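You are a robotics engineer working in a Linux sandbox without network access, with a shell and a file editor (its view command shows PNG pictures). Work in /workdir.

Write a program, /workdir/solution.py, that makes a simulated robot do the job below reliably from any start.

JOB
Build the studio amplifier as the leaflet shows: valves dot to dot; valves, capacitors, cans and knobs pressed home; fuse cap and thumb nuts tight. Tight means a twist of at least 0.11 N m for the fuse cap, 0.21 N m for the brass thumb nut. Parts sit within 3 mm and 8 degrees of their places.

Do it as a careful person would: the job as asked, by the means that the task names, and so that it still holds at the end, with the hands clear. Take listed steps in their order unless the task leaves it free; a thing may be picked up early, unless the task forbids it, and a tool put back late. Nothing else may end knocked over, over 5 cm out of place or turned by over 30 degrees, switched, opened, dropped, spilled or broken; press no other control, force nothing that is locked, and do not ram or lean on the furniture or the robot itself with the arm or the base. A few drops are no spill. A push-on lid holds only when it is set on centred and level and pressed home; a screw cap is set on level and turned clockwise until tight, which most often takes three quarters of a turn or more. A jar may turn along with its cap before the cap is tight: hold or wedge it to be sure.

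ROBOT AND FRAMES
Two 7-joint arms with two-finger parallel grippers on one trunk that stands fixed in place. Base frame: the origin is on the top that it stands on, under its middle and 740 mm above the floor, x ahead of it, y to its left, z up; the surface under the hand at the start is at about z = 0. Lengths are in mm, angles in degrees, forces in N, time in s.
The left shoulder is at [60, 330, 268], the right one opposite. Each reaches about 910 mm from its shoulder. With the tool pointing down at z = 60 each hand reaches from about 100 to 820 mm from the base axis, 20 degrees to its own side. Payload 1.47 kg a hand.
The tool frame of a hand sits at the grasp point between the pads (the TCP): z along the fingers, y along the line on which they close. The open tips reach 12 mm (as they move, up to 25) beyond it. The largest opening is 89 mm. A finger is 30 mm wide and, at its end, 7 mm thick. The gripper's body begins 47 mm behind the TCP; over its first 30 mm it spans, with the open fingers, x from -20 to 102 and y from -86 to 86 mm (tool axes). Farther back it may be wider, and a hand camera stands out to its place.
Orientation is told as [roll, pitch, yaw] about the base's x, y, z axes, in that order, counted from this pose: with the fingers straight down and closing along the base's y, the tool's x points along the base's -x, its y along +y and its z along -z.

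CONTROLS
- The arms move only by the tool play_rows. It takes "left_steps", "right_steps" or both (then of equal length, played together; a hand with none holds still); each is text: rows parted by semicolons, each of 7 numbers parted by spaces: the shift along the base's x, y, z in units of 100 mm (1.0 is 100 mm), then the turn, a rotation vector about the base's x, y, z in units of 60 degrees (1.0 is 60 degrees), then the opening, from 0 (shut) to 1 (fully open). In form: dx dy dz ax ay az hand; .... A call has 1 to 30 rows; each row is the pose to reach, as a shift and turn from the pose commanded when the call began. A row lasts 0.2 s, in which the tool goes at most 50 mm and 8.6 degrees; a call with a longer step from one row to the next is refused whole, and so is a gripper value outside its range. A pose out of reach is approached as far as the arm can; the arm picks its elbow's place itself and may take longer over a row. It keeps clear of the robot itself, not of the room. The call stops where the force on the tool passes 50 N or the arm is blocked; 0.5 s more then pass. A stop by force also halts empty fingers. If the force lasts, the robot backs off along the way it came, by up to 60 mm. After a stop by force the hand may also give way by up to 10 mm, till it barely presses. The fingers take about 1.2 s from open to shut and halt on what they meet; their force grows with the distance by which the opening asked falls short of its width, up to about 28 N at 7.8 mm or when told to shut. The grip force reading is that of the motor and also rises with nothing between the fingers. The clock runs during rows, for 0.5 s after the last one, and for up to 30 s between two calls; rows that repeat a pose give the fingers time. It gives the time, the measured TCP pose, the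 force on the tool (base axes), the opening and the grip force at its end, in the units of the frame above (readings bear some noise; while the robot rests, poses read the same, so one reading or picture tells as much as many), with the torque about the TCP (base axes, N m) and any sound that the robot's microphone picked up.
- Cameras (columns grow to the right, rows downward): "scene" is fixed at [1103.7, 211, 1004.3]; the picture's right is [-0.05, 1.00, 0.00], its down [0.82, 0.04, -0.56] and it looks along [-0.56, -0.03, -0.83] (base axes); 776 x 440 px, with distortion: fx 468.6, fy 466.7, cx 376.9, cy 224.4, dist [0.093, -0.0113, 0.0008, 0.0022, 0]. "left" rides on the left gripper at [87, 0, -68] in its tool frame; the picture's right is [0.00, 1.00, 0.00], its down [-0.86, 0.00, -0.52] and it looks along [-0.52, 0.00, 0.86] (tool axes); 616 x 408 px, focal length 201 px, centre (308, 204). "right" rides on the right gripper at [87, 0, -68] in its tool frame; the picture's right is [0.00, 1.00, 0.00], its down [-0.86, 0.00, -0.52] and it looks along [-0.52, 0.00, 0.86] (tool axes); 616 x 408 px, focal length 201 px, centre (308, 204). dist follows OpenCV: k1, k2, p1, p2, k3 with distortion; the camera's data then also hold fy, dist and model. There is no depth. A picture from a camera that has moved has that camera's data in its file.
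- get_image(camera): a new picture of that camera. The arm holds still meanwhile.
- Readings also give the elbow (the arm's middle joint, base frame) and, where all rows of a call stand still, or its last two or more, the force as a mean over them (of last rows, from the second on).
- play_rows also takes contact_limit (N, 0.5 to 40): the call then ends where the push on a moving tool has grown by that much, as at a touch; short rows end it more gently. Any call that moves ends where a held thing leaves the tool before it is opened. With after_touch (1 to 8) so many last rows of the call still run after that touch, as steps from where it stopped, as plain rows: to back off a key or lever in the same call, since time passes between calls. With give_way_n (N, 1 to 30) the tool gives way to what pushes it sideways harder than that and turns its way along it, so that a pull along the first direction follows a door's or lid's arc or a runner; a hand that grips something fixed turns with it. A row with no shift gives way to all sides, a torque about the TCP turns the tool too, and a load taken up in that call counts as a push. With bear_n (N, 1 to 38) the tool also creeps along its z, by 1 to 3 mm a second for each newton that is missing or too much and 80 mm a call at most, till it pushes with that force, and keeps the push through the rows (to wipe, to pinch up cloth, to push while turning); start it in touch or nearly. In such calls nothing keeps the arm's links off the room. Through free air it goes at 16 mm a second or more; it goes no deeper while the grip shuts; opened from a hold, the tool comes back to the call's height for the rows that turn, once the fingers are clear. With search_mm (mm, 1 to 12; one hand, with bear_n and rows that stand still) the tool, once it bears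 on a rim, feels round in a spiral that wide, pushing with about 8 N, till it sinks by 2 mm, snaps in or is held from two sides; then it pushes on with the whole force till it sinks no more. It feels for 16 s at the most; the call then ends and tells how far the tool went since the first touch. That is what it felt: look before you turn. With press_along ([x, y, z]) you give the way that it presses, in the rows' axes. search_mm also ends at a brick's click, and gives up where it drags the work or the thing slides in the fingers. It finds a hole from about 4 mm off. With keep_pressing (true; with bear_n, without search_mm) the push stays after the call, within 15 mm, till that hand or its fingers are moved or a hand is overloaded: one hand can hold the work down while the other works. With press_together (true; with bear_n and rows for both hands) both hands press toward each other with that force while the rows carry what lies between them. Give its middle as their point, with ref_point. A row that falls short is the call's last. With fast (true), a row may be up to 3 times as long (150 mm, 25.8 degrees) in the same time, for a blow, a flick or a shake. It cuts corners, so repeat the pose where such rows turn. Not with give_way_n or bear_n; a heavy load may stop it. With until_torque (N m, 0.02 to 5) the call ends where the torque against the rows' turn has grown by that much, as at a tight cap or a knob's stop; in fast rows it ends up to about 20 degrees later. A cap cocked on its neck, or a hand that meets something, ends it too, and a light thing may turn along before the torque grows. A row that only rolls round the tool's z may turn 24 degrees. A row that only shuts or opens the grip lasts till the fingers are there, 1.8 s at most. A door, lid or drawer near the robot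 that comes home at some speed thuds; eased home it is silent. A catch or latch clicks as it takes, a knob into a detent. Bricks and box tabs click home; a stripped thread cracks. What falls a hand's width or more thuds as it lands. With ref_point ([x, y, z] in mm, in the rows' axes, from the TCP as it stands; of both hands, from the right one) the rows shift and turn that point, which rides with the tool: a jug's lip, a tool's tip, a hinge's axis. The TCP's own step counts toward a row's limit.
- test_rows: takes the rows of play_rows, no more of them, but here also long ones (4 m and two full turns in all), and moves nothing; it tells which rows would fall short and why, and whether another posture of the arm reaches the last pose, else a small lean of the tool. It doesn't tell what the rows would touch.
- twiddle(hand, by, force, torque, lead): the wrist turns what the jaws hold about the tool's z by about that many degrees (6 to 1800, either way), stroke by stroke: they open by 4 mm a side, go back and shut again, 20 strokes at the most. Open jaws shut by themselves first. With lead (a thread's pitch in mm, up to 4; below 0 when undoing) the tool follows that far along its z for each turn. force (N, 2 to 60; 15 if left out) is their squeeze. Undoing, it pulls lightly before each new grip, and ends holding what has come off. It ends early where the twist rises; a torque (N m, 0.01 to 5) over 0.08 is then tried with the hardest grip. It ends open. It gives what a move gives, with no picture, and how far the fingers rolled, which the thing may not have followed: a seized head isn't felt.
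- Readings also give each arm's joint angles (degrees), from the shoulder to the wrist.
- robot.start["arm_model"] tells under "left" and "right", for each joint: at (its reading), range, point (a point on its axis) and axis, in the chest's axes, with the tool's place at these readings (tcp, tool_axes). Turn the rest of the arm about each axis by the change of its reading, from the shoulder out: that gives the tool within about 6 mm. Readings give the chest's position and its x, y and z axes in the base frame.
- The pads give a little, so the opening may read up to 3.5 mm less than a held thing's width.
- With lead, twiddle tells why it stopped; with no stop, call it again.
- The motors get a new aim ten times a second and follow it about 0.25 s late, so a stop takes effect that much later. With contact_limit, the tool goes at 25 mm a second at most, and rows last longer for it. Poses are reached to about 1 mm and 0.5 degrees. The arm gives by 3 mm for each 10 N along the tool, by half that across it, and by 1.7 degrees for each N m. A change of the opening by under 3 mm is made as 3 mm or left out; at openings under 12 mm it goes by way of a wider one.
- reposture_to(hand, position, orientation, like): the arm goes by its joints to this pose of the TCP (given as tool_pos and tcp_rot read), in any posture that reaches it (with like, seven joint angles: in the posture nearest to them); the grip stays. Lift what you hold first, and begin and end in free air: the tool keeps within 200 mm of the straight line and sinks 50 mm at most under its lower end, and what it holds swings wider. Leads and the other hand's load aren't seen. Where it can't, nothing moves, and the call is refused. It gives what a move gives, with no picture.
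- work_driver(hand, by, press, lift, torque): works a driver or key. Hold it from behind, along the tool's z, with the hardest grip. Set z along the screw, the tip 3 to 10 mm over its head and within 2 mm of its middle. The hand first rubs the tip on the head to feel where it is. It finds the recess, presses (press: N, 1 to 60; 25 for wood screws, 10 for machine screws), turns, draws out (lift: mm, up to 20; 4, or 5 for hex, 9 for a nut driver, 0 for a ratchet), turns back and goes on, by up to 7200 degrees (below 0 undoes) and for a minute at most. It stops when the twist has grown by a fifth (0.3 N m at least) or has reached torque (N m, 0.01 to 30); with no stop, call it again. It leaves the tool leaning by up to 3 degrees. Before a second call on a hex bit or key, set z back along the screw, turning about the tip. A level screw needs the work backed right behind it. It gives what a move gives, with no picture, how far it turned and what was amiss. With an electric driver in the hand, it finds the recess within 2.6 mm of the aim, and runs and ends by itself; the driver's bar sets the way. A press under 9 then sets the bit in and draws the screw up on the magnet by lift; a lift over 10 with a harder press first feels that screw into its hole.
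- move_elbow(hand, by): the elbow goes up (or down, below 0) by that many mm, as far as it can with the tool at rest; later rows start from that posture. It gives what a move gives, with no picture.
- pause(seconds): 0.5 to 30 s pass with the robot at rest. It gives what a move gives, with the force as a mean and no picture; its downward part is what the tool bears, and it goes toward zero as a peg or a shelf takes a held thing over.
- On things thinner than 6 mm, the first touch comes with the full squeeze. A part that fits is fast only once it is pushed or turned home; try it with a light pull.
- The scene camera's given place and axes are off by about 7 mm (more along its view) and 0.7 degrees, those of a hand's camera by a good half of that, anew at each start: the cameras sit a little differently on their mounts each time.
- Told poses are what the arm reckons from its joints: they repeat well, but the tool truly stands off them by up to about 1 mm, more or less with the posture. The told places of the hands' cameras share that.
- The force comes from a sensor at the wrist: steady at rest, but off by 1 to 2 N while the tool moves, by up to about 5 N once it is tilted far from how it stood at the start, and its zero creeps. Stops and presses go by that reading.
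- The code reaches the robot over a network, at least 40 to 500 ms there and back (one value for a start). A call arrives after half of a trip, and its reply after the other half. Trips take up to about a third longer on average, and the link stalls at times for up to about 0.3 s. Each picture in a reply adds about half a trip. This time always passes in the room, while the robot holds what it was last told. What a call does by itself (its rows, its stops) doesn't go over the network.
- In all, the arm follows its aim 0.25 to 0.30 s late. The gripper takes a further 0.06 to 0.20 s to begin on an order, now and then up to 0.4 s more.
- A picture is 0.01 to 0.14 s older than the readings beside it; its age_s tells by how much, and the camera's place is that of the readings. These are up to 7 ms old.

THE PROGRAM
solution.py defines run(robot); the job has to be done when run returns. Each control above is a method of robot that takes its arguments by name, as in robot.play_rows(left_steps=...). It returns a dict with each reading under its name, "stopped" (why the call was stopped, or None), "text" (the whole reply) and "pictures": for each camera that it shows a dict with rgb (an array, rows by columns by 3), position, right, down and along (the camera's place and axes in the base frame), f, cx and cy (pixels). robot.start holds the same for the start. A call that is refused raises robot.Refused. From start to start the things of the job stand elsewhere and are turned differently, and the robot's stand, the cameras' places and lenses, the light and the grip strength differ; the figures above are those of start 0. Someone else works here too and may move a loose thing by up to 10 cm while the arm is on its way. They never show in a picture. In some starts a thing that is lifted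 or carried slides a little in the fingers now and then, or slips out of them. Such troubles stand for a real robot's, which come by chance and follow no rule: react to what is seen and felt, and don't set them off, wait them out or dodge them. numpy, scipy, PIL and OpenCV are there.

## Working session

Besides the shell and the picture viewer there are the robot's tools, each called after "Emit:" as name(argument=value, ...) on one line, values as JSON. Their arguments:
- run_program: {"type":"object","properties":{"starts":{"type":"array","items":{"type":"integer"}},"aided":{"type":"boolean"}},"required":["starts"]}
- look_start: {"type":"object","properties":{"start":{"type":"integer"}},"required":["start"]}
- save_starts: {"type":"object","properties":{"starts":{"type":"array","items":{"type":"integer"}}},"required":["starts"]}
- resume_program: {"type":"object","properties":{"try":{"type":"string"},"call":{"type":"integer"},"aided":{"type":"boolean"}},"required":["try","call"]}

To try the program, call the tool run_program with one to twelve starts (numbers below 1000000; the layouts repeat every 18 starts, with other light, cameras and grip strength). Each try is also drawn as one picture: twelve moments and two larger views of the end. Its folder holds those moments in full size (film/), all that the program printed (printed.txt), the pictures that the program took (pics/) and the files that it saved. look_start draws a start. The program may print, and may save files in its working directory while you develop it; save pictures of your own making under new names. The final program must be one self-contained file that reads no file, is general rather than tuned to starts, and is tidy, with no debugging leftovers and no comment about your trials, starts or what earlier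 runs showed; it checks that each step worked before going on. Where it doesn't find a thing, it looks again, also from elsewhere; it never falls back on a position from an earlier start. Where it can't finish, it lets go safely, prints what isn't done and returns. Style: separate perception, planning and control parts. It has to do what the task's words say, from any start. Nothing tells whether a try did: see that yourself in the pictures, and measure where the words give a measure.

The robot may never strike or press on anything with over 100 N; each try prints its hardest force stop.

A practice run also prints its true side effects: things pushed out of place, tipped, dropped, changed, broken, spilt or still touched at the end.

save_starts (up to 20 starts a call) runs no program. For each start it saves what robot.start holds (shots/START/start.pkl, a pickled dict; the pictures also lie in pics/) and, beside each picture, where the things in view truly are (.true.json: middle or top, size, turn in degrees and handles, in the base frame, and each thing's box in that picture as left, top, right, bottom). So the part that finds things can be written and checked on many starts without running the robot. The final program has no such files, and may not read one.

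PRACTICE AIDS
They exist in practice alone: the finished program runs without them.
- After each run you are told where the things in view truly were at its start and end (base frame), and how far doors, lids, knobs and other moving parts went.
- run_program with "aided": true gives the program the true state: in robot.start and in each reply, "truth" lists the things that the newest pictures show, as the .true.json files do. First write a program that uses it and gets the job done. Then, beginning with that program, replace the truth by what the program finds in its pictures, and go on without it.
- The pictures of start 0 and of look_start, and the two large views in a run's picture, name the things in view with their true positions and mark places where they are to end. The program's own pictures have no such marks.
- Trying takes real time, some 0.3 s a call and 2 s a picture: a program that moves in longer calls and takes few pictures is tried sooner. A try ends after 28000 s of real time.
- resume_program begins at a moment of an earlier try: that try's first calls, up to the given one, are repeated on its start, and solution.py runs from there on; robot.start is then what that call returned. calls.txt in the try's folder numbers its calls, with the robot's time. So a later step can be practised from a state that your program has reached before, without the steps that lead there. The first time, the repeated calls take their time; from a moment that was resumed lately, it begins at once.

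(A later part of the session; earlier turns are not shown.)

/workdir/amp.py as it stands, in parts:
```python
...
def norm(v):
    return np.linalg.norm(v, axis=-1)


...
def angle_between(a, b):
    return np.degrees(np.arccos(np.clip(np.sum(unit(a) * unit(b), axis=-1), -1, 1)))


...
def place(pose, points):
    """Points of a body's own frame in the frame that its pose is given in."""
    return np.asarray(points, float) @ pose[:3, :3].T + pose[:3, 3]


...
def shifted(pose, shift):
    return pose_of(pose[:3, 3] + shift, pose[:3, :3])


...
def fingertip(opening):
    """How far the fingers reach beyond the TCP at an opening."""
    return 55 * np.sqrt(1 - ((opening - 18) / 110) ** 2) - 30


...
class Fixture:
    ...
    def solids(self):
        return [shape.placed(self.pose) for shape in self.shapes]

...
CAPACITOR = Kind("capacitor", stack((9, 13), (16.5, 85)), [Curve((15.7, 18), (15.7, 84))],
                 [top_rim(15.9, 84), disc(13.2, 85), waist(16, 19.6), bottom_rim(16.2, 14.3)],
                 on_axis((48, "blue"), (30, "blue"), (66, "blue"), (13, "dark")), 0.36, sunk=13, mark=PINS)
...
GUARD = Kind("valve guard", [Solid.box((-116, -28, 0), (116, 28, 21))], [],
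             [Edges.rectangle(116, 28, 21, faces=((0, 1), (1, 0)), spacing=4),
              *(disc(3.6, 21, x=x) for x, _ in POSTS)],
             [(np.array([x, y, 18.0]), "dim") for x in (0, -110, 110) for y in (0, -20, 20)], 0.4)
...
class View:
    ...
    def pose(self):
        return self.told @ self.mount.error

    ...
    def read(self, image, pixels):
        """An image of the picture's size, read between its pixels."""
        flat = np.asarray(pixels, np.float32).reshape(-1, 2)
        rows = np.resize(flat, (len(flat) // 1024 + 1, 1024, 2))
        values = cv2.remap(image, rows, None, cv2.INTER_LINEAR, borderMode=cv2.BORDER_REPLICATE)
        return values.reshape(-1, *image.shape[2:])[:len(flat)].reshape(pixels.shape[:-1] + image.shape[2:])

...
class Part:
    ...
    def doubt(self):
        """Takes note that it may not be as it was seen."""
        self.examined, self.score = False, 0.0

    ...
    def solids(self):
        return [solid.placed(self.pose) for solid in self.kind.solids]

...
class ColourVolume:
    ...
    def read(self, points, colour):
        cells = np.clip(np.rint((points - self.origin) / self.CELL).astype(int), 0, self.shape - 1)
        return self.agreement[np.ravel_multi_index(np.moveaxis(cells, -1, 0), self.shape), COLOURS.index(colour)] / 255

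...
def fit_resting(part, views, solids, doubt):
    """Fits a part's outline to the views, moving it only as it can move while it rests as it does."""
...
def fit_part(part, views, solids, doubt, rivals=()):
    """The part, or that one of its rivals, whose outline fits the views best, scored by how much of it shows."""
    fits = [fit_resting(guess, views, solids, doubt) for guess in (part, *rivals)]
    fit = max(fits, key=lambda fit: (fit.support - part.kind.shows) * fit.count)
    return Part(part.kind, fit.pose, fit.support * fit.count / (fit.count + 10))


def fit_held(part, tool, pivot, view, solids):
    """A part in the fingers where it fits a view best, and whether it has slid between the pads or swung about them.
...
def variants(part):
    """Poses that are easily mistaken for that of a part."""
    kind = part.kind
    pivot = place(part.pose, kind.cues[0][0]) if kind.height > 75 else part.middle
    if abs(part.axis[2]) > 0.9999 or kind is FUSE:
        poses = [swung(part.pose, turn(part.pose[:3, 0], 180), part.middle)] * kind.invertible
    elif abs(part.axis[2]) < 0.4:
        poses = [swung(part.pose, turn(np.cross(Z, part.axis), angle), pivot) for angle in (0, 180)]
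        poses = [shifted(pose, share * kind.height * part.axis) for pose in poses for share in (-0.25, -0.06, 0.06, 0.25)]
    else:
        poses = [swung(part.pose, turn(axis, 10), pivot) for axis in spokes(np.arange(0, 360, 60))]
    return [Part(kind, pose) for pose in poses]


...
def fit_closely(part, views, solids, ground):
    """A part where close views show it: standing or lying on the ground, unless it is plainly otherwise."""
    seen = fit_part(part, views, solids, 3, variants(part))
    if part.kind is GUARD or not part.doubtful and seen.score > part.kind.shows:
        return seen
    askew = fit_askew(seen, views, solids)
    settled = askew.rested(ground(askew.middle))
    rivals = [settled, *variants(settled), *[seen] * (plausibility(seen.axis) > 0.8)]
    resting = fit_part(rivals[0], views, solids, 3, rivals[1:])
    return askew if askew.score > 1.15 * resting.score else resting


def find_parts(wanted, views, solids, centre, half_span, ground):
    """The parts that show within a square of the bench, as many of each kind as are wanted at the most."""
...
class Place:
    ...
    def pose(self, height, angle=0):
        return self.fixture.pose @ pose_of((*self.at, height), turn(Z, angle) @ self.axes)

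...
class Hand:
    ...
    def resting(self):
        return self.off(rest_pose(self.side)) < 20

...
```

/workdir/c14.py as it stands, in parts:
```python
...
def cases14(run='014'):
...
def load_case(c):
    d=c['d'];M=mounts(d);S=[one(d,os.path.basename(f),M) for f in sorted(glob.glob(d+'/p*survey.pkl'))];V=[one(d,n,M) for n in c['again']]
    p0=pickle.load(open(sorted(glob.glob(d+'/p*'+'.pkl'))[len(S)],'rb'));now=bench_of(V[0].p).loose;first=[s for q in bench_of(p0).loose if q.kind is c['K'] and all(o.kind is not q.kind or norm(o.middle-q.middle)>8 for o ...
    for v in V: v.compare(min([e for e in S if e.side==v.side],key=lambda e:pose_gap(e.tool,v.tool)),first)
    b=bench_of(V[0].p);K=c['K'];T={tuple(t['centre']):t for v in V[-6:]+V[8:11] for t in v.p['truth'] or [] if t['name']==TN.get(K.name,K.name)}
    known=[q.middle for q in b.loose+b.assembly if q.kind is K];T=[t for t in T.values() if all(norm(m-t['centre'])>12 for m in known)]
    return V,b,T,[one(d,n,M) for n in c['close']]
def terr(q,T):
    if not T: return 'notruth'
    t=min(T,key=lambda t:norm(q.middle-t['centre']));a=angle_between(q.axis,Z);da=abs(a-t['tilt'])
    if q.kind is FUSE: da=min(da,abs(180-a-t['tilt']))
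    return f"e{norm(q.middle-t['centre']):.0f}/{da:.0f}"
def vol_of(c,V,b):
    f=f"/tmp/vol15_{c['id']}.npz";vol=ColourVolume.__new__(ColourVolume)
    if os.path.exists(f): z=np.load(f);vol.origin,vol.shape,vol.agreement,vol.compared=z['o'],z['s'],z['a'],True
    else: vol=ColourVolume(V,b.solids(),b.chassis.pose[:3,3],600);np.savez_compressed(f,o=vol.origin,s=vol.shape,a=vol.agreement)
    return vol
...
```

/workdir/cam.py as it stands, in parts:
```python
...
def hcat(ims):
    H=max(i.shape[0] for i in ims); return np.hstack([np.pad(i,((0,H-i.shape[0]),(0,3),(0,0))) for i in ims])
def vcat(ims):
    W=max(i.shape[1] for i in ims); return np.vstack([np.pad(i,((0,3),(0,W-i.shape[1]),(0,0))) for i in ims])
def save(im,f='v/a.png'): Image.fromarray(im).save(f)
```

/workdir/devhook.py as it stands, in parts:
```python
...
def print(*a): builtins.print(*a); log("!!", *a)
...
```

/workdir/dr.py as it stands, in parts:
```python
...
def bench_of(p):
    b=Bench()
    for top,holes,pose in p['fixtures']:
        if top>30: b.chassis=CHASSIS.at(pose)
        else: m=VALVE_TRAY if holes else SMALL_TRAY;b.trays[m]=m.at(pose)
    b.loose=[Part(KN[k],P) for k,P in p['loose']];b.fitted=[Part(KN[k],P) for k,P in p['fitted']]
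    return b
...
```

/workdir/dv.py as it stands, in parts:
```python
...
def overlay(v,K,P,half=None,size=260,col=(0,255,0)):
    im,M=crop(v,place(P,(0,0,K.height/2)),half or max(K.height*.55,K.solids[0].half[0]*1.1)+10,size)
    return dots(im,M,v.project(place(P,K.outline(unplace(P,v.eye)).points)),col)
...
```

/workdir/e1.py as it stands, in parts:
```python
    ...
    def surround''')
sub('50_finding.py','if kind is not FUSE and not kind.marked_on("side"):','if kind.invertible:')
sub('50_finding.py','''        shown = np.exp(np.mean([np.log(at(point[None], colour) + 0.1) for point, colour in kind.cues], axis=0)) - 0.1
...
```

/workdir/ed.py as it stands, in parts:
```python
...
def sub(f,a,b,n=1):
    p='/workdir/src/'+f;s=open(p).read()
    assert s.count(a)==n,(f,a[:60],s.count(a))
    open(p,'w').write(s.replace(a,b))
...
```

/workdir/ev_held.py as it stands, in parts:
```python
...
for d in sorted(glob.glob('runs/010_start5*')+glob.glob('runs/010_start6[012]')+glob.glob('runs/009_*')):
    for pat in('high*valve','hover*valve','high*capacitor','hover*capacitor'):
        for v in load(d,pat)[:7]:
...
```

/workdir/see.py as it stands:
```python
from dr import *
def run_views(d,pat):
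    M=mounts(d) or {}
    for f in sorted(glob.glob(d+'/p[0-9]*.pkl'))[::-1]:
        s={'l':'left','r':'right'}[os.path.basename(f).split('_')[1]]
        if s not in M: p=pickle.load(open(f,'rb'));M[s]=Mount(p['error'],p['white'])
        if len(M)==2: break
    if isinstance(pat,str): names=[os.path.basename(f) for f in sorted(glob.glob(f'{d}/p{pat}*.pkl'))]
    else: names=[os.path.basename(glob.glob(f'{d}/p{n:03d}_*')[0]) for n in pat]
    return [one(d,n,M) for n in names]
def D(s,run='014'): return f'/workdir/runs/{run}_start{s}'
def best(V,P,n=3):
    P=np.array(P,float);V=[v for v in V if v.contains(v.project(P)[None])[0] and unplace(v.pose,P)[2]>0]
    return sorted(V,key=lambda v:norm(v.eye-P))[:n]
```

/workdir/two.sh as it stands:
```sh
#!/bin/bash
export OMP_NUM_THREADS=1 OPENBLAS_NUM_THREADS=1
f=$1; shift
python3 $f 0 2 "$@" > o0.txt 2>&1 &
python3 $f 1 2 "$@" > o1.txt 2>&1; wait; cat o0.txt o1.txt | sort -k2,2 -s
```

```bash
cd /workdir; export OMP_NUM_THREADS=1 OPENBLAS_NUM_THREADS=1; time ./two.sh sv.py 66 67 68 69 70 71; cat > t.py <<'E'
"in-hand and close-look fits with the capacitor's new edge; examine with the free fit"
from see import *
for s in (66,67,68,69,70,71,72,73)[int(sys.argv[1])::2]:
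    d=D(s,'012');out=[]
    for v in run_views(d,'*capacitor'):
        if not v.p['load']: continue
        b=bench_of(v.p);q=Part(CAPACITOR,v.p['load'][1]);R=[]
        for rims in (CAPACITOR.rims[:2]+CAPACITOR.rims[3:],CAPACITOR.rims):
            K=replace(CAPACITOR,rims=rims);r,sl=fit_held(Part(K,q.pose),v.tool,place(v.tool,(fingertip(33)-8)*Z),v,b.solids());R.append(r)
        out.append(f'{R[0].score:.2f}>{R[1].score:.2f} d{norm(R[0].pose[:3,3]-R[1].pose[:3,3]):.1f}')
    print(s,*out)
    fs=[os.path.basename(f) for f in sorted(glob.glob(d+'/p*examine*.pkl'))];out=[]
    for i in range(0,len(fs)-2,3):
        V=run_views(d,[int(f[1:4]) for f in fs[i:i+3]]);b=bench_of(V[0].p);name=fs[i].split('examine')[1][:-4]
        if len({f.split('examine')[1] for f in fs[i:i+3]})>1: break
        q=min([q for q in b.loose if q.kind.name.replace(' ','')==name],key=lambda q:sum(angle_between(q.middle-v.eye,v.pose[:3,2]) for v in V));S=b.solids(without=q);q.doubt()
        a=fit_part(q,V,S,3,variants(q));c=fit_closely(q,V,S,b.ground)
        out.append(f'{name[:4]}{a.score:.2f}>{c.score:.2f}'+(f' d{norm(a.middle-c.middle):.1f}/{angle_between(a.axis,c.axis):.0f}(tilt{angle_between(a.axis,Z):.0f})' if norm(a.middle-c.middle)>.7 or angle_between(a.axis,c.axis)>1 else ''))
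    print(s,*out,flush=True)
E
./two.sh t.py
```

```text
012_start66 17 17 can0.54 min0.27 [] 36s 241MB
012_start68 17 17 can0.61 min0.25 [] 31s 243MB
012_start70 17 17 can0.48 min0.27 [] 27s 243MB
012_start67 17 17 can0.48 min0.25 [] 35s 240MB
012_start69 17 17 can0.46 min0.26 [] 27s 242MB
012_start71 17 17 can0.59 min0.34 [] 29s 244MB
  File "/workdir/t.py", line 16, in <module>
Traceback (most recent call last):
69 0.45>0.46 d0.7 0.51>0.51 d0.3 0.55>0.54 d0.6 0.53>0.53 d0.3
66 0.56>0.54 d0.5 0.55>0.54 d0.2 0.55>0.56 d0.3 0.49>0.49 d0.1
71 0.57>0.58 d0.4 0.57>0.57 d0.2 0.69>0.68 d0.2 0.72>0.70 d0.2 0.66>0.67 d0.0 0.61>0.62 d0.2
68 0.65>0.64 d0.2 0.57>0.58 d0.1 0.64>0.65 d0.2 0.58>0.58 d0.2
73 0.69>0.70 d0.1 0.70>0.71 d0.0 0.73>0.69 d0.3 0.78>0.73 d0.1 0.69>0.71 d0.0 0.72>0.73 d0.0
67 0.70>0.71 d0.0 0.65>0.67 d0.1 0.72>0.69 d0.4 0.68>0.65 d0.6 0.66>0.63 d0.2 0.63>0.57 d0.3 0.61>0.63 d0.2 0.65>0.66 d0.1
67 capa0.52>0.53 rect0.35>0.35 knob0.66>0.66 knob0.65>0.65 knob0.62>0.62 capa0.49>0.49 driv0.42>0.42
71 capa0.60>0.60 knob0.69>0.69 knob0.62>0.79 d1.4/0(tilt0) knob0.65>0.65 driv0.55>0.56
73 capa0.64>0.65 knob0.56>0.56 knob0.60>0.60 knob0.62>0.72 d1.3/0(tilt0) driv0.54>0.54 driv0.57>0.58
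66 driv0.43>0.43 rect0.35>0.35 knob0.55>0.73 d1.7/1(tilt0) knob0.62>0.72 d1.2/1(tilt0) knob0.62>0.62 driv0.39>0.39
    q=min([q for q in b.loose if q.kind.name.replace(' ','')==name],key=lambda q:sum(angle_between(q.middle-v.eye,v.pose[:3,2]) for v in V));S=b.solids(without=q);q.doubt()
69 knob0.66>0.66 knob0.64>0.64 knob0.66>0.66 driv0.38>0.38
ValueError: min() iterable argument is empty
real	1m34.364s
user	3m4.685s
sys	0m0.622s
```

```bash
cd /workdir; export OMP_NUM_THREADS=1 OPENBLAS_NUM_THREADS=1; cat > e.py <<'E'
from ed import *
sub('50_finding.py','''    return askew if askew.score > 1.15 * resting.score else resting''','''    apart = norm(askew.middle - resting.middle) > 2.5 or angle_between(askew.axis, resting.axis) > 5
    return askew if apart and askew.score > 1.15 * resting.score else resting''')
E
python3 e.py; ./mk.sh; ./two.sh c14.py 95.3 99.2 96.1 90.1; cat amp.py devhook.py > solution.py; python3 -c "import ast;ast.parse(open('solution.py').read())"; python3 -m pyflakes amp.py 2>/dev/null | head; mkdir -p /tmp/x && cd /tmp/x && python3 -c "
import sys;sys.path.insert(0,'/workdir');import solution;print('ok')"; cd /workdir; cp -r src src_015; df -h /workdir | tail -1
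```

```text
90.1 knob tilt180 0.30:e2/5 -> 0.58/0.38:e1/0 9+1s
96.1 knob tilt88 0.37:e1/8 -> 0.48/0.38:e1/2 9+1s
95.3 valve tilt109 0.26:e2/0 -> 0.31/0.23:e2/0 12+2s
99.2 valve tilt92 0.23:e10/2 -> 0.28/0.25:e12/3 14+1s
ok
/dev/vda        252G   17G   65G  21% /
```

```bash
cd /workdir; export OMP_NUM_THREADS=1 OPENBLAS_NUM_THREADS=1; cat > e.py <<'E'
from ed import *
sub('50_finding.py','''for share in (-0.25, -0.06, 0.06, 0.25)]''','''for share in np.linspace(-0.25, 0.25, 6)]''')
E
python3 e.py; ./mk.sh; ./two.sh c14.py 99.2 96.2 97.2 92.3; cat amp.py devhook.py > solution.py; rm -r src_015; cp -r src src_015
```

```text
96.2 acitor tilt90 0.46:e2/1 -> 0.55/0.36:e0/0 16+2s
99.2 valve tilt92 0.23:e14/2 -> 0.25/0.25:e12/1 16+2s
92.3 valve tilt90 0.35:e3/1 -> 0.53/0.23:e2/0 16+2s
97.2 valve tilt92 0.48:e1/1 -> 0.44/0.25:e1/1 15+2s
```

```bash
cd /workdir; export OMP_NUM_THREADS=1 OPENBLAS_NUM_THREADS=1; cat > t.py <<'E'
from c14 import *
import amp
for c in cases14():
    if c['id']=='99.2':
        V,b,T,C=load_case(c);vol=vol_of(c,V,b);amp.ColourVolume=lambda *a:vol;S=b.solids()
        F=find_parts([c['K']],V,S,None,None,b.ground)[0];print(F.middle,F.axis,T[0]['centre'])
        q=fit_closely(F,C,S,b.ground);print(q.middle,q.axis,q.score)
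        for g in variants(F):
            f=fit_resting(g,C,S,3);r=Part(g.kind,f.pose);print(terr(r,T),r.middle,r.axis,f'{f.support:.2f} {f.count}')
        save(vcat([hcat([overlay(v,c['K'],p.pose) for v in C]) for p in (F,q)]))
E
python3 t.py
```

```text
[335.01 -70.31  20.98] [ 0.64 -0.76 -0.08] [347.0, -69.0, 14.0]
[336.87 -72.79  18.08] [ 0.63 -0.77 -0.06] 0.24799279211110242
e29/3 [322.41 -55.49  21.54] [ 0.64 -0.76 -0.08] 0.19 292
e19/3 [329.82 -63.78  20.9 ] [ 0.64 -0.76 -0.09] 0.21 302
e19/3 [329.94 -63.89  21.06] [ 0.64 -0.76 -0.09] 0.22 296
e12/2 [337.05 -72.68  18.96] [ 0.63 -0.77 -0.07] 0.23 301
e12/2 [336.97 -72.67  18.78] [ 0.64 -0.77 -0.07] 0.24 296
e16/4 [347.89 -83.53  20.41] [ 0.63 -0.77 -0.1 ] 0.17 326
e61/6 [300.87 -30.78  24.61] [-0.67  0.74  0.07] 0.18 257
e47/6 [310.12 -41.1   23.84] [-0.68  0.73  0.07] 0.16 278
e41/7 [314.4  -46.25  22.71] [-0.67  0.74  0.08] 0.18 284
e36/7 [318.   -50.27  22.33] [-0.66  0.74  0.09] 0.20 288
e26/6 [324.55 -57.37  21.83] [-0.67  0.74  0.06] 0.19 311
e15/5 [333.45 -67.96  20.38] [-0.68  0.73  0.05] 0.21 306
```

View /workdir/v/a.png

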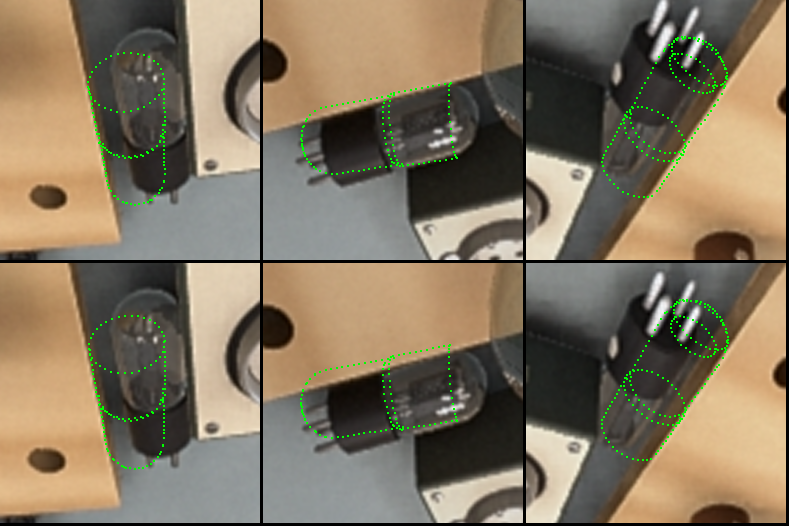

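```bash
cd /workdir; export OMP_NUM_THREADS=1 OPENBLAS_NUM_THREADS=1; cat > e.py <<'E'
from ed import *
sub('50_finding.py','''    seen = fit_part(part, views, solids, 3, variants(part))
    if part.kind is GUARD''','''    sidesteps = [0 * X] if part.upright else np.outer((0, -0.6, 0.6), part.kind.radius * np.cross(Z, part.axis))
    rivals = [Part(part.kind, shifted(guess.pose, step)) for guess in variants(part) for step in sidesteps]
    seen = fit_part(part, views, solids, 3, rivals)
    if part.kind is GUARD''')
E
python3 e.py; ./mk.sh; ./two.sh c14.py 99.2 96.2 97.2 92.3 101.1 100.2; cat amp.py devhook.py > solution.py; rm -r src_015; cp -r src src_015
```

```text
96.2 acitor tilt90 0.46:e2/1 -> 0.55/0.36:e0/0 21+3s
101.1 fuse tilt90 0.48:e1/1 0.23:e235/90 0.19:e8/0 -> 0.49/0.24:e1/1 12+1s
100.2 ld_can tilt89 0.34:e2/1 -> 0.55/0.31:e1/1 25+3s
99.2 valve tilt92 0.23:e14/2 -> 0.39/0.25:e1/1 21+3s
92.3 valve tilt90 0.35:e3/1 -> 0.53/0.23:e2/0 20+4s
97.2 valve tilt92 0.48:e1/1 -> 0.44/0.25:e1/1 19+3s
```

Emit:
run_program(starts=[102,103,104,105,106,107,108,109,110,111,112,113], aided=false)

```text
start 102: the program ran to its end; ended at 1665 s after 931 calls; force stops 0; side effects: none; picture: runs/015_start102/film.png
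truly, at the start (base frame, mm): amplifier chassis middle [400.0, 138.0, 92.0], turned 45.0 degrees; cartridge fuse middle [792.0, 366.0, 24.0], turned 44.0 degrees; valve guard middle [625.0, 415.0, 31.0], turned 44.0 degrees; can capacitor middle [276.0, -189.0, 50.0], turned 43.0 degrees; can capacitor middle [179.0, -142.0, 50.0], turned 43.0 degrees; driver valve middle [221.0, -240.0, 46.0], turned 43.0 degrees; driver valve middle [372.0, -236.0, 14.0], turned -132.0 degrees; rectifier valve middle [82.0, 66.0, 18.0], turned 45.0 degrees; output valve middle [245.0, -81.0, 65.0], turned 43.0 degrees; output valve middle [96.0, -83.0, 65.0], turned 43.0 degrees; fluted knob middle [715.0, 194.0, 29.0], turned 44.0 degrees; fluted knob middle [758.0, 236.0, 29.0], turned 44.0 degrees; fluted knob middle [801.0, 278.0, 29.0], turned 44.0 degrees; shield can middle [636.0, 318.0, 57.0], turned 44.0 degrees; shield can middle [707.0, 388.0, 57.0], turned 44.0 degrees; fuse cap middle [844.0, 320.0, 33.0], turned 44.0 degrees
truly, at the end (base frame, mm): amplifier chassis middle [400.0, 138.0, 92.0], turned 45.0 degrees; valve guard middle [400.0, 138.0, 160.0], turned 44.0 degrees; can capacitor middle [375.0, 209.0, 80.0], turned 45.0 degrees; can capacitor middle [335.0, 170.0, 81.0], turned 45.0 degrees; driver valve middle [352.0, -6.0, 76.0], turned 45.0 degrees; rectifier valve middle [356.0, 94.0, 90.0], turned 45.0 degrees; output valve middle [443.0, 181.0, 95.0], turned 45.0 degrees; output valve middle [399.0, 138.0, 95.0], turned 45.0 degrees; fluted knob middle [510.0, 152.0, 62.0], turned 45.0 degrees; fluted knob middle [476.0, 118.0, 62.0], turned 46.0 degrees; fluted knob middle [442.0, 84.0, 62.0], turned 44.0 degrees; shield can middle [398.0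, 40.0, 87.0], turned 47.0 degrees; shield can middle [352.0, -6.0, 87.0], turned 45.0 degrees; fuse cap middle [547.0, 188.0, 81.0], turned 156.0 degrees; brass thumb nut middle [470.0, 208.0, 178.0], turned -91.0 degrees; brass thumb nut middle [329.0, 67.0, 178.0], turned -102.0 degrees
Setback: the hand met something on its way to the knob.
Setback: the capacitor slipped out of the fingers.
The amplifier is built.

start 103: the program ran to its end; ended at 1500 s after 800 calls; force stops 0; side effects: amp capacitor0 on the floor; picture: runs/015_start103/film.png
truly, at the start (base frame, mm): amplifier chassis middle [400.0, 138.0, 92.0], turned 45.0 degrees; cartridge fuse middle [751.0, 195.0, 19.0], turned -171.0 degrees; valve guard middle [570.0, 467.0, 31.0], turned 47.0 degrees; can capacitor middle [374.0, -183.0, 16.0], turned -53.0 degrees; can capacitor middle [173.0, -147.0, 50.0], turned 47.0 degrees; driver valve middle [222.0, -241.0, 46.0], turned 47.0 degrees; driver valve middle [267.0, -282.0, 40.0], turned 171.0 degrees; rectifier valve middle [216.0, 54.0, 51.0], turned 137.0 degrees; output valve middle [234.0, -81.0, 65.0], turned 47.0 degrees; output valve middle [86.0, -94.0, 65.0], turned 47.0 degrees; fluted knob middle [671.0, 250.0, 29.0], turned 47.0 degrees; fluted knob middle [712.0, 294.0, 29.0], turned 47.0 degrees; fluted knob middle [753.0, 338.0, 29.0], turned 47.0 degrees; shield can middle [585.0, 371.0, 57.0], turned 47.0 degrees; shield can middle [654.0, 444.0, 57.0], turned 47.0 degrees; fuse cap middle [794.0, 382.0, 33.0], turned 47.0 degrees
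truly, at the end (base frame, mm): amplifier chassis middle [400.0, 138.0, 92.0], turned 45.0 degrees; valve guard middle [570.0, 467.0, 31.0], turned 47.0 degrees; can capacitor middle [669.0, -64.0, -724.0], turned -146.0 degrees; can capacitor middle [336.0, 170.0, 80.0], turned 45.0 degrees; driver valve middle [222.0, -241.0, 46.0], turned 47.0 degrees; driver valve middle [267.0, -282.0, 40.0], turned 171.0 degrees; rectifier valve middle [215.0, 53.0, 51.0], turned 137.0 degrees; output valve middle [234.0, -81.0, 65.0], turned 47.0 degrees; output valve middle [86.0, -94.0, 65.0], turned 47.0 degrees; fluted knob middle [442.0, 84.0, 62.0], turned 45.0 degrees; fluted knob middle [476.0, 118.0, 62.0], turned 45.0 degrees; fluted knob middle [510.0, 152.0, 62.0], turned 46.0 degrees; shield can middle [585.0, 371.0, 57.0], turned 47.0 degrees; shield can middle [654.0, 444.0, 57.0], turned 47.0 degrees; fuse cap middle [547.0, 189.0, 81.0], turned 49.0 degrees; brass thumb nut middle [635.0, 311.0, 28.0], turned 47.0 degrees
Setback: the fingers missed the capacitor.
Setback: the capacitor slipped out of the fingers.
Setback: the capacitor is nowhere to be found.
Not done: capacitor, driver valve, driver valve, shield can, shield can, rectifier valve, output valve, output valve, valve guard, thumb nut, thumb nut.

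start 104: the program ran to its end; ended at 1167 s after 658 calls; force stops 0; side effects: none; picture: runs/015_start104/film.png
truly, at the start (base frame, mm): amplifier chassis middle [400.0, 138.0, 92.0], turned 45.0 degrees; cartridge fuse middle [741.0, 419.0, 24.0], turned 58.0 degrees; valve guard middle [567.0, 429.0, 31.0], turned 58.0 degrees; can capacitor middle [278.0, -185.0, 50.0], turned 46.0 degrees; can capacitor middle [178.0, -144.0, 50.0], turned 46.0 degrees; driver valve middle [317.0, -235.0, 40.0], turned 16.0 degrees; driver valve middle [372.0, -188.0, 40.0], turned 47.0 degrees; rectifier valve middle [91.0, 78.0, 54.0], turned 20.0 degrees; output valve middle [241.0, -80.0, 65.0], turned 46.0 degrees; output valve middle [92.0, -89.0, 65.0], turned 46.0 degrees; fluted knob middle [706.0, 234.0, 29.0], turned 58.0 degrees; fluted knob middle [739.0, 285.0, 29.0], turned 58.0 degrees; fluted knob middle [771.0, 335.0, 29.0], turned 58.0 degrees; shield can middle [600.0, 337.0, 57.0], turned 58.0 degrees; shield can middle [653.0, 421.0, 57.0], turned 58.0 degrees; fuse cap middle [803.0, 386.0, 33.0], turned 58.0 degrees
truly, at the end (base frame, mm): amplifier chassis middle [400.0, 138.0, 92.0], turned 45.0 degrees; valve guard middle [400.0, 139.0, 160.0], turned 45.0 degrees; can capacitor middle [336.0, 170.0, 80.0], turned 45.0 degrees; can capacitor middle [375.0, 209.0, 80.0], turned 45.0 degrees; rectifier valve middle [356.0, 94.0, 90.0], turned 45.0 degrees; output valve middle [443.0, 181.0, 95.0], turned 45.0 degrees; output valve middle [399.0, 138.0, 95.0], turned 45.0 degrees; fluted knob middle [442.0, 84.0, 62.0], turned 45.0 degrees; fluted knob middle [476.0, 118.0, 62.0], turned 45.0 degrees; fluted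 knob middle [510.0, 152.0, 62.0], turned 44.0 degrees; shield can middle [398.0, 40.0, 87.0], turned 44.0 degrees; shield can middle [352.0, -6.0, 87.0], turned 45.0 degrees; fuse cap middle [547.0, 189.0, 81.0], turned 70.0 degrees; brass thumb nut middle [329.0, 67.0, 178.0], turned -128.0 degrees; brass thumb nut middle [470.0, 208.0, 178.0], turned -72.0 degrees; amplifier leaflet middle [404.0, 588.0, 133.0], turned 56.0 degrees
The amplifier is built.

start 105: the program ran to its end; ended at 1271 s after 696 calls; force stops 0; side effects: none; picture: runs/015_start105/film.png
truly, at the start (base frame, mm): amplifier chassis middle [400.0, 138.0, 92.0], turned 45.0 degrees; cartridge fuse middle [761.0, 356.0, 24.0], turned 34.0 degrees; valve guard middle [605.0, 434.0, 31.0], turned 34.0 degrees; can capacitor middle [279.0, -187.0, 50.0], turned 45.0 degrees; can capacitor middle [180.0, -145.0, 50.0], turned 45.0 degrees; driver valve middle [226.0, -240.0, 46.0], turned 45.0 degrees; driver valve middle [332.0, -134.0, 46.0], turned 45.0 degrees; rectifier valve middle [147.0, 136.0, 54.0], turned 163.0 degrees; output valve middle [244.0, -81.0, 65.0], turned 45.0 degrees; output valve middle [339.0, -215.0, 59.0], turned 152.0 degrees; fluted knob middle [655.0, 200.0, 29.0], turned 34.0 degrees; fluted knob middle [704.0, 234.0, 29.0], turned 34.0 degrees; fluted knob middle [754.0, 267.0, 29.0], turned 34.0 degrees; shield can middle [598.0, 337.0, 57.0], turned 34.0 degrees; shield can middle [681.0, 393.0, 57.0], turned 34.0 degrees; fuse cap middle [804.0, 301.0, 33.0], turned 34.0 degrees
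truly, at the end (base frame, mm): amplifier chassis middle [400.0, 138.0, 92.0], turned 45.0 degrees; valve guard middle [399.0, 138.0, 160.0], turned 45.0 degrees; can capacitor middle [375.0, 210.0, 80.0], turned 45.0 degrees; can capacitor middle [336.0, 170.0, 80.0], turned 45.0 degrees; rectifier valve middle [356.0, 94.0, 90.0], turned 45.0 degrees; output valve middle [443.0, 181.0, 95.0], turned 45.0 degrees; output valve middle [400.0, 137.0, 95.0], turned 45.0 degrees; fluted knob middle [476.0, 118.0, 62.0], turned 44.0 degrees; fluted knob middle [442.0, 84.0, 62.0], turned 46.0 degrees; fluted knob middle [510.0, 152.0, 62.0], turned 46.0 degrees; shield can middle [398.0, 40.0, 87.0], turned 45.0 degrees; shield can middle [352.0, -6.0, 87.0], turned 45.0 degrees; fuse cap middle [547.0, 189.0, 81.0], turned 51.0 degrees; brass thumb nut middle [470.0, 209.0, 178.0], turned 38.0 degrees; brass thumb nut middle [329.0, 67.0, 178.0], turned -135.0 degrees; amplifier leaflet middle [443.0, 587.0, 133.0], turned 49.0 degrees
The amplifier is built.

start 106: the program ran to its end; ended at 1645 s after 843 calls; force stops 0; side effects: none; picture: runs/015_start106/film.png
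truly, at the start (base frame, mm): amplifier chassis middle [433.0, 139.0, 92.0], turned -35.0 degrees; cartridge fuse middle [797.0, 365.0, 24.0], turned 32.0 degrees; valve guard middle [645.0, 449.0, 31.0], turned 32.0 degrees; can capacitor middle [279.0, -187.0, 50.0], turned 45.0 degrees; can capacitor middle [180.0, -145.0, 50.0], turned 45.0 degrees; driver valve middle [347.0, -213.0, 40.0], turned -61.0 degrees; driver valve middle [420.0, -80.0, 14.0], turned -52.0 degrees; rectifier valve middle [140.0, 91.0, 54.0], turned -40.0 degrees; output valve middle [244.0, -81.0, 65.0], turned 45.0 degrees; output valve middle [95.0, -88.0, 65.0], turned 45.0 degrees; fluted knob middle [686.0, 213.0, 29.0], turned 32.0 degrees; fluted knob middle [737.0, 245.0, 29.0], turned 32.0 degrees; fluted knob middle [788.0, 277.0, 29.0], turned 32.0 degrees; shield can middle [635.0, 352.0, 57.0], turned 32.0 degrees; shield can middle [719.0, 405.0, 57.0], turned 32.0 degrees; fuse cap middle [839.0, 309.0, 33.0], turned 32.0 degrees
truly, at the end (base frame, mm): amplifier chassis middle [433.0, 138.0, 92.0], turned -35.0 degrees; valve guard middle [432.0, 139.0, 160.0], turned -34.0 degrees; can capacitor middle [499.0, 175.0, 80.0], turned -35.0 degrees; can capacitor middle [453.0, 207.0, 80.0], turned -35.0 degrees; driver valve middle [283.0, 159.0, 76.0], turned -35.0 degrees; driver valve middle [336.0, 122.0, 76.0], turned -35.0 degrees; rectifier valve middle [382.0, 174.0, 90.0], turned -35.0 degrees; output valve middle [484.0, 103.0, 95.0], turned -35.0 degrees; output valve middle [433.0, 138.0, 95.0], turned -35.0 degrees; fluted knob middle [387.0, 87.0, 62.0], turned -34.0 degrees; fluted knob middle [466.0, 32.0, 62.0], turned -34.0 degrees; fluted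 knob middle [427.0, 60.0, 62.0], turned -35.0 degrees; shield can middle [283.0, 159.0, 87.0], turned -35.0 degrees; shield can middle [336.0, 122.0, 87.0], turned -35.0 degrees; fuse cap middle [509.0, 3.0, 81.0], turned 87.0 degrees; brass thumb nut middle [350.0, 195.0, 178.0], turned 111.0 degrees
Setback: the fingers missed the knob.
The amplifier is built.

start 107: the program ran to its end; ended at 1637 s after 810 calls; force stops 0; side effects: none; picture: runs/015_start107/film.png
truly, at the start (base frame, mm): amplifier chassis middle [400.0, 138.0, 92.0], turned 45.0 degrees; cartridge fuse middle [780.0, 380.0, 24.0], turned 34.0 degrees; valve guard middle [624.0, 458.0, 31.0], turned 34.0 degrees; can capacitor middle [314.0, -274.0, 16.0], turned 46.0 degrees; can capacitor middle [182.0, -125.0, 50.0], turned 42.0 degrees; driver valve middle [223.0, -222.0, 46.0], turned 42.0 degrees; driver valve middle [387.0, -161.0, 40.0], turned 171.0 degrees; rectifier valve middle [167.0, -3.0, 60.0], turned 42.0 degrees; output valve middle [249.0, -64.0, 65.0], turned 42.0 degrees; output valve middle [100.0, -64.0, 65.0], turned 42.0 degrees; fluted knob middle [674.0, 224.0, 29.0], turned 34.0 degrees; fluted knob middle [724.0, 258.0, 29.0], turned 34.0 degrees; fluted knob middle [773.0, 291.0, 29.0], turned 34.0 degrees; shield can middle [618.0, 361.0, 57.0], turned 34.0 degrees; shield can middle [700.0, 417.0, 57.0], turned 34.0 degrees; fuse cap middle [823.0, 325.0, 33.0], turned 34.0 degrees
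truly, at the end (base frame, mm): amplifier chassis middle [400.0, 138.0, 92.0], turned 45.0 degrees; valve guard middle [399.0, 138.0, 160.0], turned 45.0 degrees; can capacitor middle [375.0, 210.0, 80.0], turned -135.0 degrees; can capacitor middle [336.0, 170.0, 80.0], turned 45.0 degrees; rectifier valve middle [356.0, 94.0, 90.0], turned 45.0 degrees; output valve middle [443.0, 181.0, 95.0], turned 45.0 degrees; output valve middle [399.0, 138.0, 95.0], turned 45.0 degrees; fluted knob middle [442.0, 84.0, 62.0], turned 44.0 degrees; fluted knob middle [510.0, 152.0, 62.0], turned 44.0 degrees; fluted knob middle [476.0, 118.0, 62.0], turned 46.0 degrees; shield can middle [352.0, -6.0, 87.0], turned 44.0 degrees; shield can middle [398.0, 40.0, 87.0], turned 45.0 degrees; fuse cap middle [547.0, 189.0, 81.0], turned 110.0 degrees; brass thumb nut middle [329.0, 67.0, 178.0], turned 17.0 degrees; brass thumb nut middle [470.0, 208.0, 178.0], turned 36.0 degrees; amplifier leaflet middle [346.0, 578.0, 133.0], turned 39.0 degrees
Setback: the fingers missed the knob.
The amplifier is built.

start 108: the program ran to its end; ended at 1455 s after 761 calls; force stops 0; side effects: none; picture: runs/015_start108/film.png
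truly, at the start (base frame, mm): amplifier chassis middle [400.0, 138.0, 92.0], turned 45.0 degrees; cartridge fuse middle [774.0, 350.0, 24.0], turned 37.0 degrees; valve guard middle [615.0, 420.0, 31.0], turned 37.0 degrees; can capacitor middle [251.0, -193.0, 50.0], turned 42.0 degrees; can capacitor middle [155.0, -146.0, 50.0], turned 42.0 degrees; driver valve middle [318.0, -242.0, 40.0], turned -63.0 degrees; driver valve middle [366.0, -188.0, 40.0], turned 150.0 degrees; rectifier valve middle [92.0, 63.0, 54.0], turned 133.0 degrees; output valve middle [222.0, -85.0, 65.0], turned 42.0 degrees; output valve middle [73.0, -85.0, 65.0], turned 42.0 degrees; fluted knob middle [677.0, 189.0, 29.0], turned 37.0 degrees; fluted knob middle [725.0, 225.0, 29.0], turned 37.0 degrees; fluted knob middle [772.0, 261.0, 29.0], turned 37.0 degrees; shield can middle [613.0, 323.0, 57.0], turned 37.0 degrees; shield can middle [693.0, 383.0, 57.0], turned 37.0 degrees; fuse cap middle [820.0, 298.0, 33.0], turned 37.0 degrees
truly, at the end (base frame, mm): amplifier chassis middle [400.0, 138.0, 92.0], turned 45.0 degrees; valve guard middle [400.0, 139.0, 160.0], turned 45.0 degrees; can capacitor middle [336.0, 170.0, 80.0], turned 45.0 degrees; can capacitor middle [375.0, 209.0, 80.0], turned 45.0 degrees; rectifier valve middle [356.0, 94.0, 90.0], turned 45.0 degrees; output valve middle [443.0, 181.0, 95.0], turned 45.0 degrees; output valve middle [399.0, 138.0, 95.0], turned 45.0 degrees; fluted knob middle [442.0, 84.0, 62.0], turned 45.0 degrees; fluted knob middle [476.0, 118.0, 62.0], turned 45.0 degrees; fluted knob middle [510.0, 152.0, 62.0], turned 44.0 degrees; shield can middle [352.0, -6.0, 87.0], turned 45.0 degrees; shield can middle [398.0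, 40.0, 87.0], turned 48.0 degrees; fuse cap middle [547.0, 189.0, 81.0], turned 118.0 degrees; brass thumb nut middle [470.0, 209.0, 178.0], turned -117.0 degrees; brass thumb nut middle [329.0, 67.0, 178.0], turned -151.0 degrees; amplifier leaflet middle [449.0, 616.0, 133.0], turned 37.0 degrees
Setback: the capacitor slipped out of the fingers.
The amplifier is built.

start 109: the program ran to its end; ended at 1490 s after 792 calls; force stops 0; side effects: none; picture: runs/015_start109/film.png
truly, at the start (base frame, mm): amplifier chassis middle [414.0, 121.0, 92.0], turned 51.0 degrees; cartridge fuse middle [784.0, 372.0, 24.0], turned 37.0 degrees; valve guard middle [624.0, 442.0, 31.0], turned 37.0 degrees; can capacitor middle [409.0, -207.0, 16.0], turned -133.0 degrees; can capacitor middle [175.0, -146.0, 50.0], turned 44.0 degrees; driver valve middle [327.0, -232.0, 40.0], turned 72.0 degrees; driver valve middle [279.0, -269.0, 40.0], turned 30.0 degrees; rectifier valve middle [156.0, 132.0, 54.0], turned -87.0 degrees; output valve middle [239.0, -83.0, 65.0], turned 44.0 degrees; output valve middle [90.0, -89.0, 65.0], turned 44.0 degrees; fluted knob middle [686.0, 211.0, 29.0], turned 37.0 degrees; fluted knob middle [734.0, 247.0, 29.0], turned 37.0 degrees; fluted knob middle [782.0, 283.0, 29.0], turned 37.0 degrees; shield can middle [623.0, 345.0, 57.0], turned 37.0 degrees; shield can middle [703.0, 405.0, 57.0], turned 37.0 degrees; fuse cap middle [830.0, 319.0, 33.0], turned 37.0 degrees
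truly, at the end (base frame, mm): amplifier chassis middle [414.0, 121.0, 92.0], turned 51.0 degrees; valve guard middle [414.0, 120.0, 160.0], turned 51.0 degrees; can capacitor middle [382.0, 190.0, 80.0], turned -129.0 degrees; can capacitor middle [347.0, 146.0, 80.0], turned 51.0 degrees; rectifier valve middle [375.0, 73.0, 90.0], turned 51.0 degrees; output valve middle [453.0, 169.0, 95.0], turned 51.0 degrees; output valve middle [414.0, 120.0, 95.0], turned 51.0 degrees; fluted knob middle [522.0, 146.0, 62.0], turned 51.0 degrees; fluted knob middle [461.0, 72.0, 62.0], turned 51.0 degrees; fluted knob middle [492.0, 109.0, 62.0], turned 51.0 degrees; shield can middle [382.0, -27.0, 87.0], turned 52.0 degrees; shield can middle [422.0, 24.0, 87.0], turned 56.0 degrees; fuse cap middle [555.0, 187.0, 81.0], turned 122.0 degrees; brass thumb nut middle [477.0, 199.0, 178.0], turned 61.0 degrees; brass thumb nut middle [351.0, 43.0, 178.0], turned -92.0 degrees; amplifier leaflet middle [437.0, 591.0, 133.0], turned 29.0 degrees
Setback: the capacitor slipped out of the fingers.
The amplifier is built.

start 110: the program ran to its end; ended at 1105 s after 650 calls; force stops 0; side effects: none; picture: runs/015_start110/film.png
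truly, at the start (base frame, mm): amplifier chassis middle [400.0, 138.0, 92.0], turned 45.0 degrees; cartridge fuse middle [809.0, 255.0, 19.0], turned 51.0 degrees; valve guard middle [591.0, 456.0, 31.0], turned 38.0 degrees; can capacitor middle [279.0, -187.0, 50.0], turned 45.0 degrees; can capacitor middle [180.0, -145.0, 50.0], turned 45.0 degrees; driver valve middle [287.0, -261.0, 40.0], turned 143.0 degrees; driver valve middle [332.0, -217.0, 40.0], turned 90.0 degrees; rectifier valve middle [130.0, 77.0, 54.0], turned -34.0 degrees; output valve middle [244.0, -81.0, 65.0], turned 45.0 degrees; output valve middle [95.0, -88.0, 65.0], turned 45.0 degrees; fluted knob middle [656.0, 226.0, 29.0], turned 38.0 degrees; fluted knob middle [703.0, 263.0, 29.0], turned 38.0 degrees; fluted knob middle [750.0, 300.0, 29.0], turned 38.0 degrees; shield can middle [590.0, 359.0, 57.0], turned 38.0 degrees; shield can middle [669.0, 420.0, 57.0], turned 38.0 degrees; fuse cap middle [798.0, 336.0, 33.0], turned 38.0 degrees
truly, at the end (base frame, mm): amplifier chassis middle [400.0, 138.0, 92.0], turned 45.0 degrees; valve guard middle [400.0, 138.0, 160.0], turned 45.0 degrees; can capacitor middle [375.0, 209.0, 80.0], turned 45.0 degrees; can capacitor middle [336.0, 170.0, 80.0], turned 45.0 degrees; rectifier valve middle [356.0, 94.0, 90.0], turned 45.0 degrees; output valve middle [399.0, 137.0, 95.0], turned 45.0 degrees; output valve middle [443.0, 181.0, 95.0], turned 45.0 degrees; fluted knob middle [476.0, 118.0, 62.0], turned 45.0 degrees; fluted knob middle [442.0, 84.0, 62.0], turned 45.0 degrees; fluted knob middle [510.0, 152.0, 62.0], turned 46.0 degrees; shield can middle [352.0, -6.0, 87.0], turned 46.0 degrees; shield can middle [398.0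, 40.0, 87.0], turned 47.0 degrees; fuse cap middle [547.0, 189.0, 81.0], turned 51.0 degrees; brass thumb nut middle [470.0, 208.0, 178.0], turned 167.0 degrees; brass thumb nut middle [329.0, 67.0, 178.0], turned 157.0 degrees; amplifier leaflet middle [355.0, 560.0, 133.0], turned 55.0 degrees
The amplifier is built.

start 111: the program ran to its end; ended at 1372 s after 770 calls; force stops 0; side effects: none; picture: runs/015_start111/film.png
truly, at the start (base frame, mm): amplifier chassis middle [400.0, 138.0, 92.0], turned 45.0 degrees; cartridge fuse middle [730.0, 402.0, 24.0], turned 54.0 degrees; valve guard middle [557.0, 423.0, 31.0], turned 54.0 degrees; can capacitor middle [322.0, -278.0, 16.0], turned -134.0 degrees; can capacitor middle [177.0, -139.0, 50.0], turned 44.0 degrees; driver valve middle [398.0, -79.0, 14.0], turned -52.0 degrees; driver valve middle [349.0, -204.0, 40.0], turned 14.0 degrees; rectifier valve middle [114.0, 91.0, 54.0], turned 116.0 degrees; output valve middle [242.0, -76.0, 65.0], turned 44.0 degrees; output valve middle [94.0, -80.0, 65.0], turned 44.0 degrees; fluted knob middle [683.0, 219.0, 29.0], turned 54.0 degrees; fluted knob middle [718.0, 268.0, 29.0], turned 54.0 degrees; fluted knob middle [754.0, 316.0, 29.0], turned 54.0 degrees; shield can middle [583.0, 329.0, 57.0], turned 54.0 degrees; shield can middle [642.0, 410.0, 57.0], turned 54.0 degrees; fuse cap middle [789.0, 365.0, 33.0], turned 54.0 degrees
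truly, at the end (base frame, mm): amplifier chassis middle [400.0, 138.0, 92.0], turned 45.0 degrees; valve guard middle [401.0, 138.0, 160.0], turned 45.0 degrees; can capacitor middle [375.0, 210.0, 80.0], turned 45.0 degrees; can capacitor middle [336.0, 170.0, 80.0], turned 45.0 degrees; rectifier valve middle [356.0, 94.0, 90.0], turned 45.0 degrees; output valve middle [443.0, 181.0, 95.0], turned 45.0 degrees; output valve middle [399.0, 138.0, 95.0], turned 45.0 degrees; fluted knob middle [442.0, 84.0, 62.0], turned 44.0 degrees; fluted knob middle [476.0, 118.0, 62.0], turned 44.0 degrees; fluted knob middle [510.0, 152.0, 62.0], turned 44.0 degrees; shield can middle [398.0, 40.0, 87.0], turned 45.0 degrees; shield can middle [352.0, -6.0, 87.0], turned 46.0 degrees; fuse cap middle [547.0, 189.0, 81.0], turned 40.0 degrees; brass thumb nut middle [329.0, 67.0, 178.0], turned -25.0 degrees; brass thumb nut middle [470.0, 208.0, 178.0], turned 66.0 degrees; amplifier leaflet middle [431.0, 634.0, 133.0], turned 37.0 degrees
The amplifier is built.

start 112: the program ran to its end; ended at 1494 s after 775 calls; force stops 0; side effects: none; picture: runs/015_start112/film.png
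truly, at the start (base frame, mm): amplifier chassis middle [400.0, 138.0, 92.0], turned 45.0 degrees; cartridge fuse middle [708.0, 161.0, 19.0], turned 56.0 degrees; valve guard middle [549.0, 424.0, 31.0], turned 47.0 degrees; can capacitor middle [370.0, -178.0, 16.0], turned 134.0 degrees; can capacitor middle [166.0, -159.0, 50.0], turned 45.0 degrees; driver valve middle [326.0, -76.0, 40.0], turned -146.0 degrees; driver valve middle [443.0, -92.0, 14.0], turned -33.0 degrees; rectifier valve middle [90.0, 69.0, 18.0], turned 47.0 degrees; output valve middle [230.0, -96.0, 65.0], turned 45.0 degrees; output valve middle [81.0, -103.0, 65.0], turned 45.0 degrees; fluted knob middle [650.0, 207.0, 29.0], turned 47.0 degrees; fluted knob middle [691.0, 251.0, 29.0], turned 47.0 degrees; fluted knob middle [732.0, 295.0, 29.0], turned 47.0 degrees; shield can middle [565.0, 327.0, 57.0], turned 47.0 degrees; shield can middle [633.0, 401.0, 57.0], turned 47.0 degrees; fuse cap middle [773.0, 339.0, 33.0], turned 47.0 degrees
truly, at the end (base frame, mm): amplifier chassis middle [400.0, 138.0, 92.0], turned 45.0 degrees; valve guard middle [549.0, 424.0, 31.0], turned 47.0 degrees; can capacitor middle [375.0, 210.0, 80.0], turned -135.0 degrees; can capacitor middle [336.0, 170.0, 80.0], turned 45.0 degrees; rectifier valve middle [356.0, 94.0, 90.0], turned 45.0 degrees; output valve middle [443.0, 181.0, 95.0], turned 45.0 degrees; output valve middle [399.0, 138.0, 95.0], turned 45.0 degrees; fluted knob middle [442.0, 84.0, 62.0], turned 44.0 degrees; fluted knob middle [476.0, 118.0, 62.0], turned 44.0 degrees; fluted knob middle [510.0, 152.0, 62.0], turned 45.0 degrees; shield can middle [398.0, 40.0, 87.0], turned 136.0 degrees; shield can middle [352.0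, -6.0, 87.0], turned 136.0 degrees; fuse cap middle [547.0, 189.0, 81.0], turned 50.0 degrees; brass thumb nut middle [614.0, 268.0, 28.0], turned 47.0 degrees; brass thumb nut middle [665.0, 323.0, 28.0], turned 47.0 degrees; amplifier leaflet middle [321.0, 573.0, 133.0], turned 36.0 degrees
Setback: the hand was stopped on its way.
Setback: no valve guard can be got at.
Setback: the valve guard is nowhere to be found.
Not done: valve guard, thumb nut, thumb nut.

start 113: the program ran to its end; ended at 1806 s after 960 calls; force stops 0; side effects: none; picture: runs/015_start113/film.png
truly, at the start (base frame, mm): amplifier chassis middle [400.0, 138.0, 92.0], turned 45.0 degrees; cartridge fuse middle [735.0, 396.0, 24.0], turned 43.0 degrees; valve guard middle [569.0, 449.0, 31.0], turned 43.0 degrees; can capacitor middle [310.0, -249.0, 16.0], turned -49.0 degrees; can capacitor middle [164.0, -132.0, 50.0], turned 41.0 degrees; driver valve middle [372.0, -182.0, 40.0], turned 51.0 degrees; driver valve middle [316.0, -133.0, 46.0], turned 41.0 degrees; rectifier valve middle [100.0, 80.0, 54.0], turned 77.0 degrees; output valve middle [232.0, -73.0, 65.0], turned 41.0 degrees; output valve middle [84.0, -70.0, 65.0], turned 41.0 degrees; fluted knob middle [655.0, 225.0, 29.0], turned 43.0 degrees; fluted knob middle [699.0, 266.0, 29.0], turned 43.0 degrees; fluted knob middle [743.0, 307.0, 29.0], turned 43.0 degrees; shield can middle [578.0, 352.0, 57.0], turned 43.0 degrees; shield can middle [651.0, 420.0, 57.0], turned 43.0 degrees; fuse cap middle [787.0, 348.0, 33.0], turned 43.0 degrees
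truly, at the end (base frame, mm): amplifier chassis middle [400.0, 138.0, 92.0], turned 45.0 degrees; valve guard middle [400.0, 138.0, 160.0], turned 45.0 degrees; can capacitor middle [375.0, 210.0, 80.0], turned -135.0 degrees; can capacitor middle [336.0, 170.0, 80.0], turned 45.0 degrees; rectifier valve middle [356.0, 94.0, 90.0], turned 45.0 degrees; output valve middle [399.0, 138.0, 95.0], turned 45.0 degrees; output valve middle [443.0, 181.0, 95.0], turned 45.0 degrees; fluted knob middle [442.0, 84.0, 62.0], turned 44.0 degrees; fluted knob middle [476.0, 118.0, 62.0], turned 45.0 degrees; fluted knob middle [510.0, 152.0, 62.0], turned 45.0 degrees; shield can middle [398.0, 40.0, 87.0], turned 39.0 degrees; shield can middle [352.0, -6.0, 87.0], turned 46.0 degrees; fuse cap middle [547.0, 189.0, 81.0], turned 37.0 degrees; brass thumb nut middle [470.0, 208.0, 178.0], turned -146.0 degrees; brass thumb nut middle [329.0, 67.0, 178.0], turned -165.0 degrees; amplifier leaflet middle [397.0, 604.0, 133.0], turned 34.0 degrees
Setback: the fingers missed the knob.
Setback: there is no clear way for the hand.
Setback: the capacitor slipped out of the fingers.
Setback: the capacitor slipped out of the fingers.
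The amplifier is built.
```

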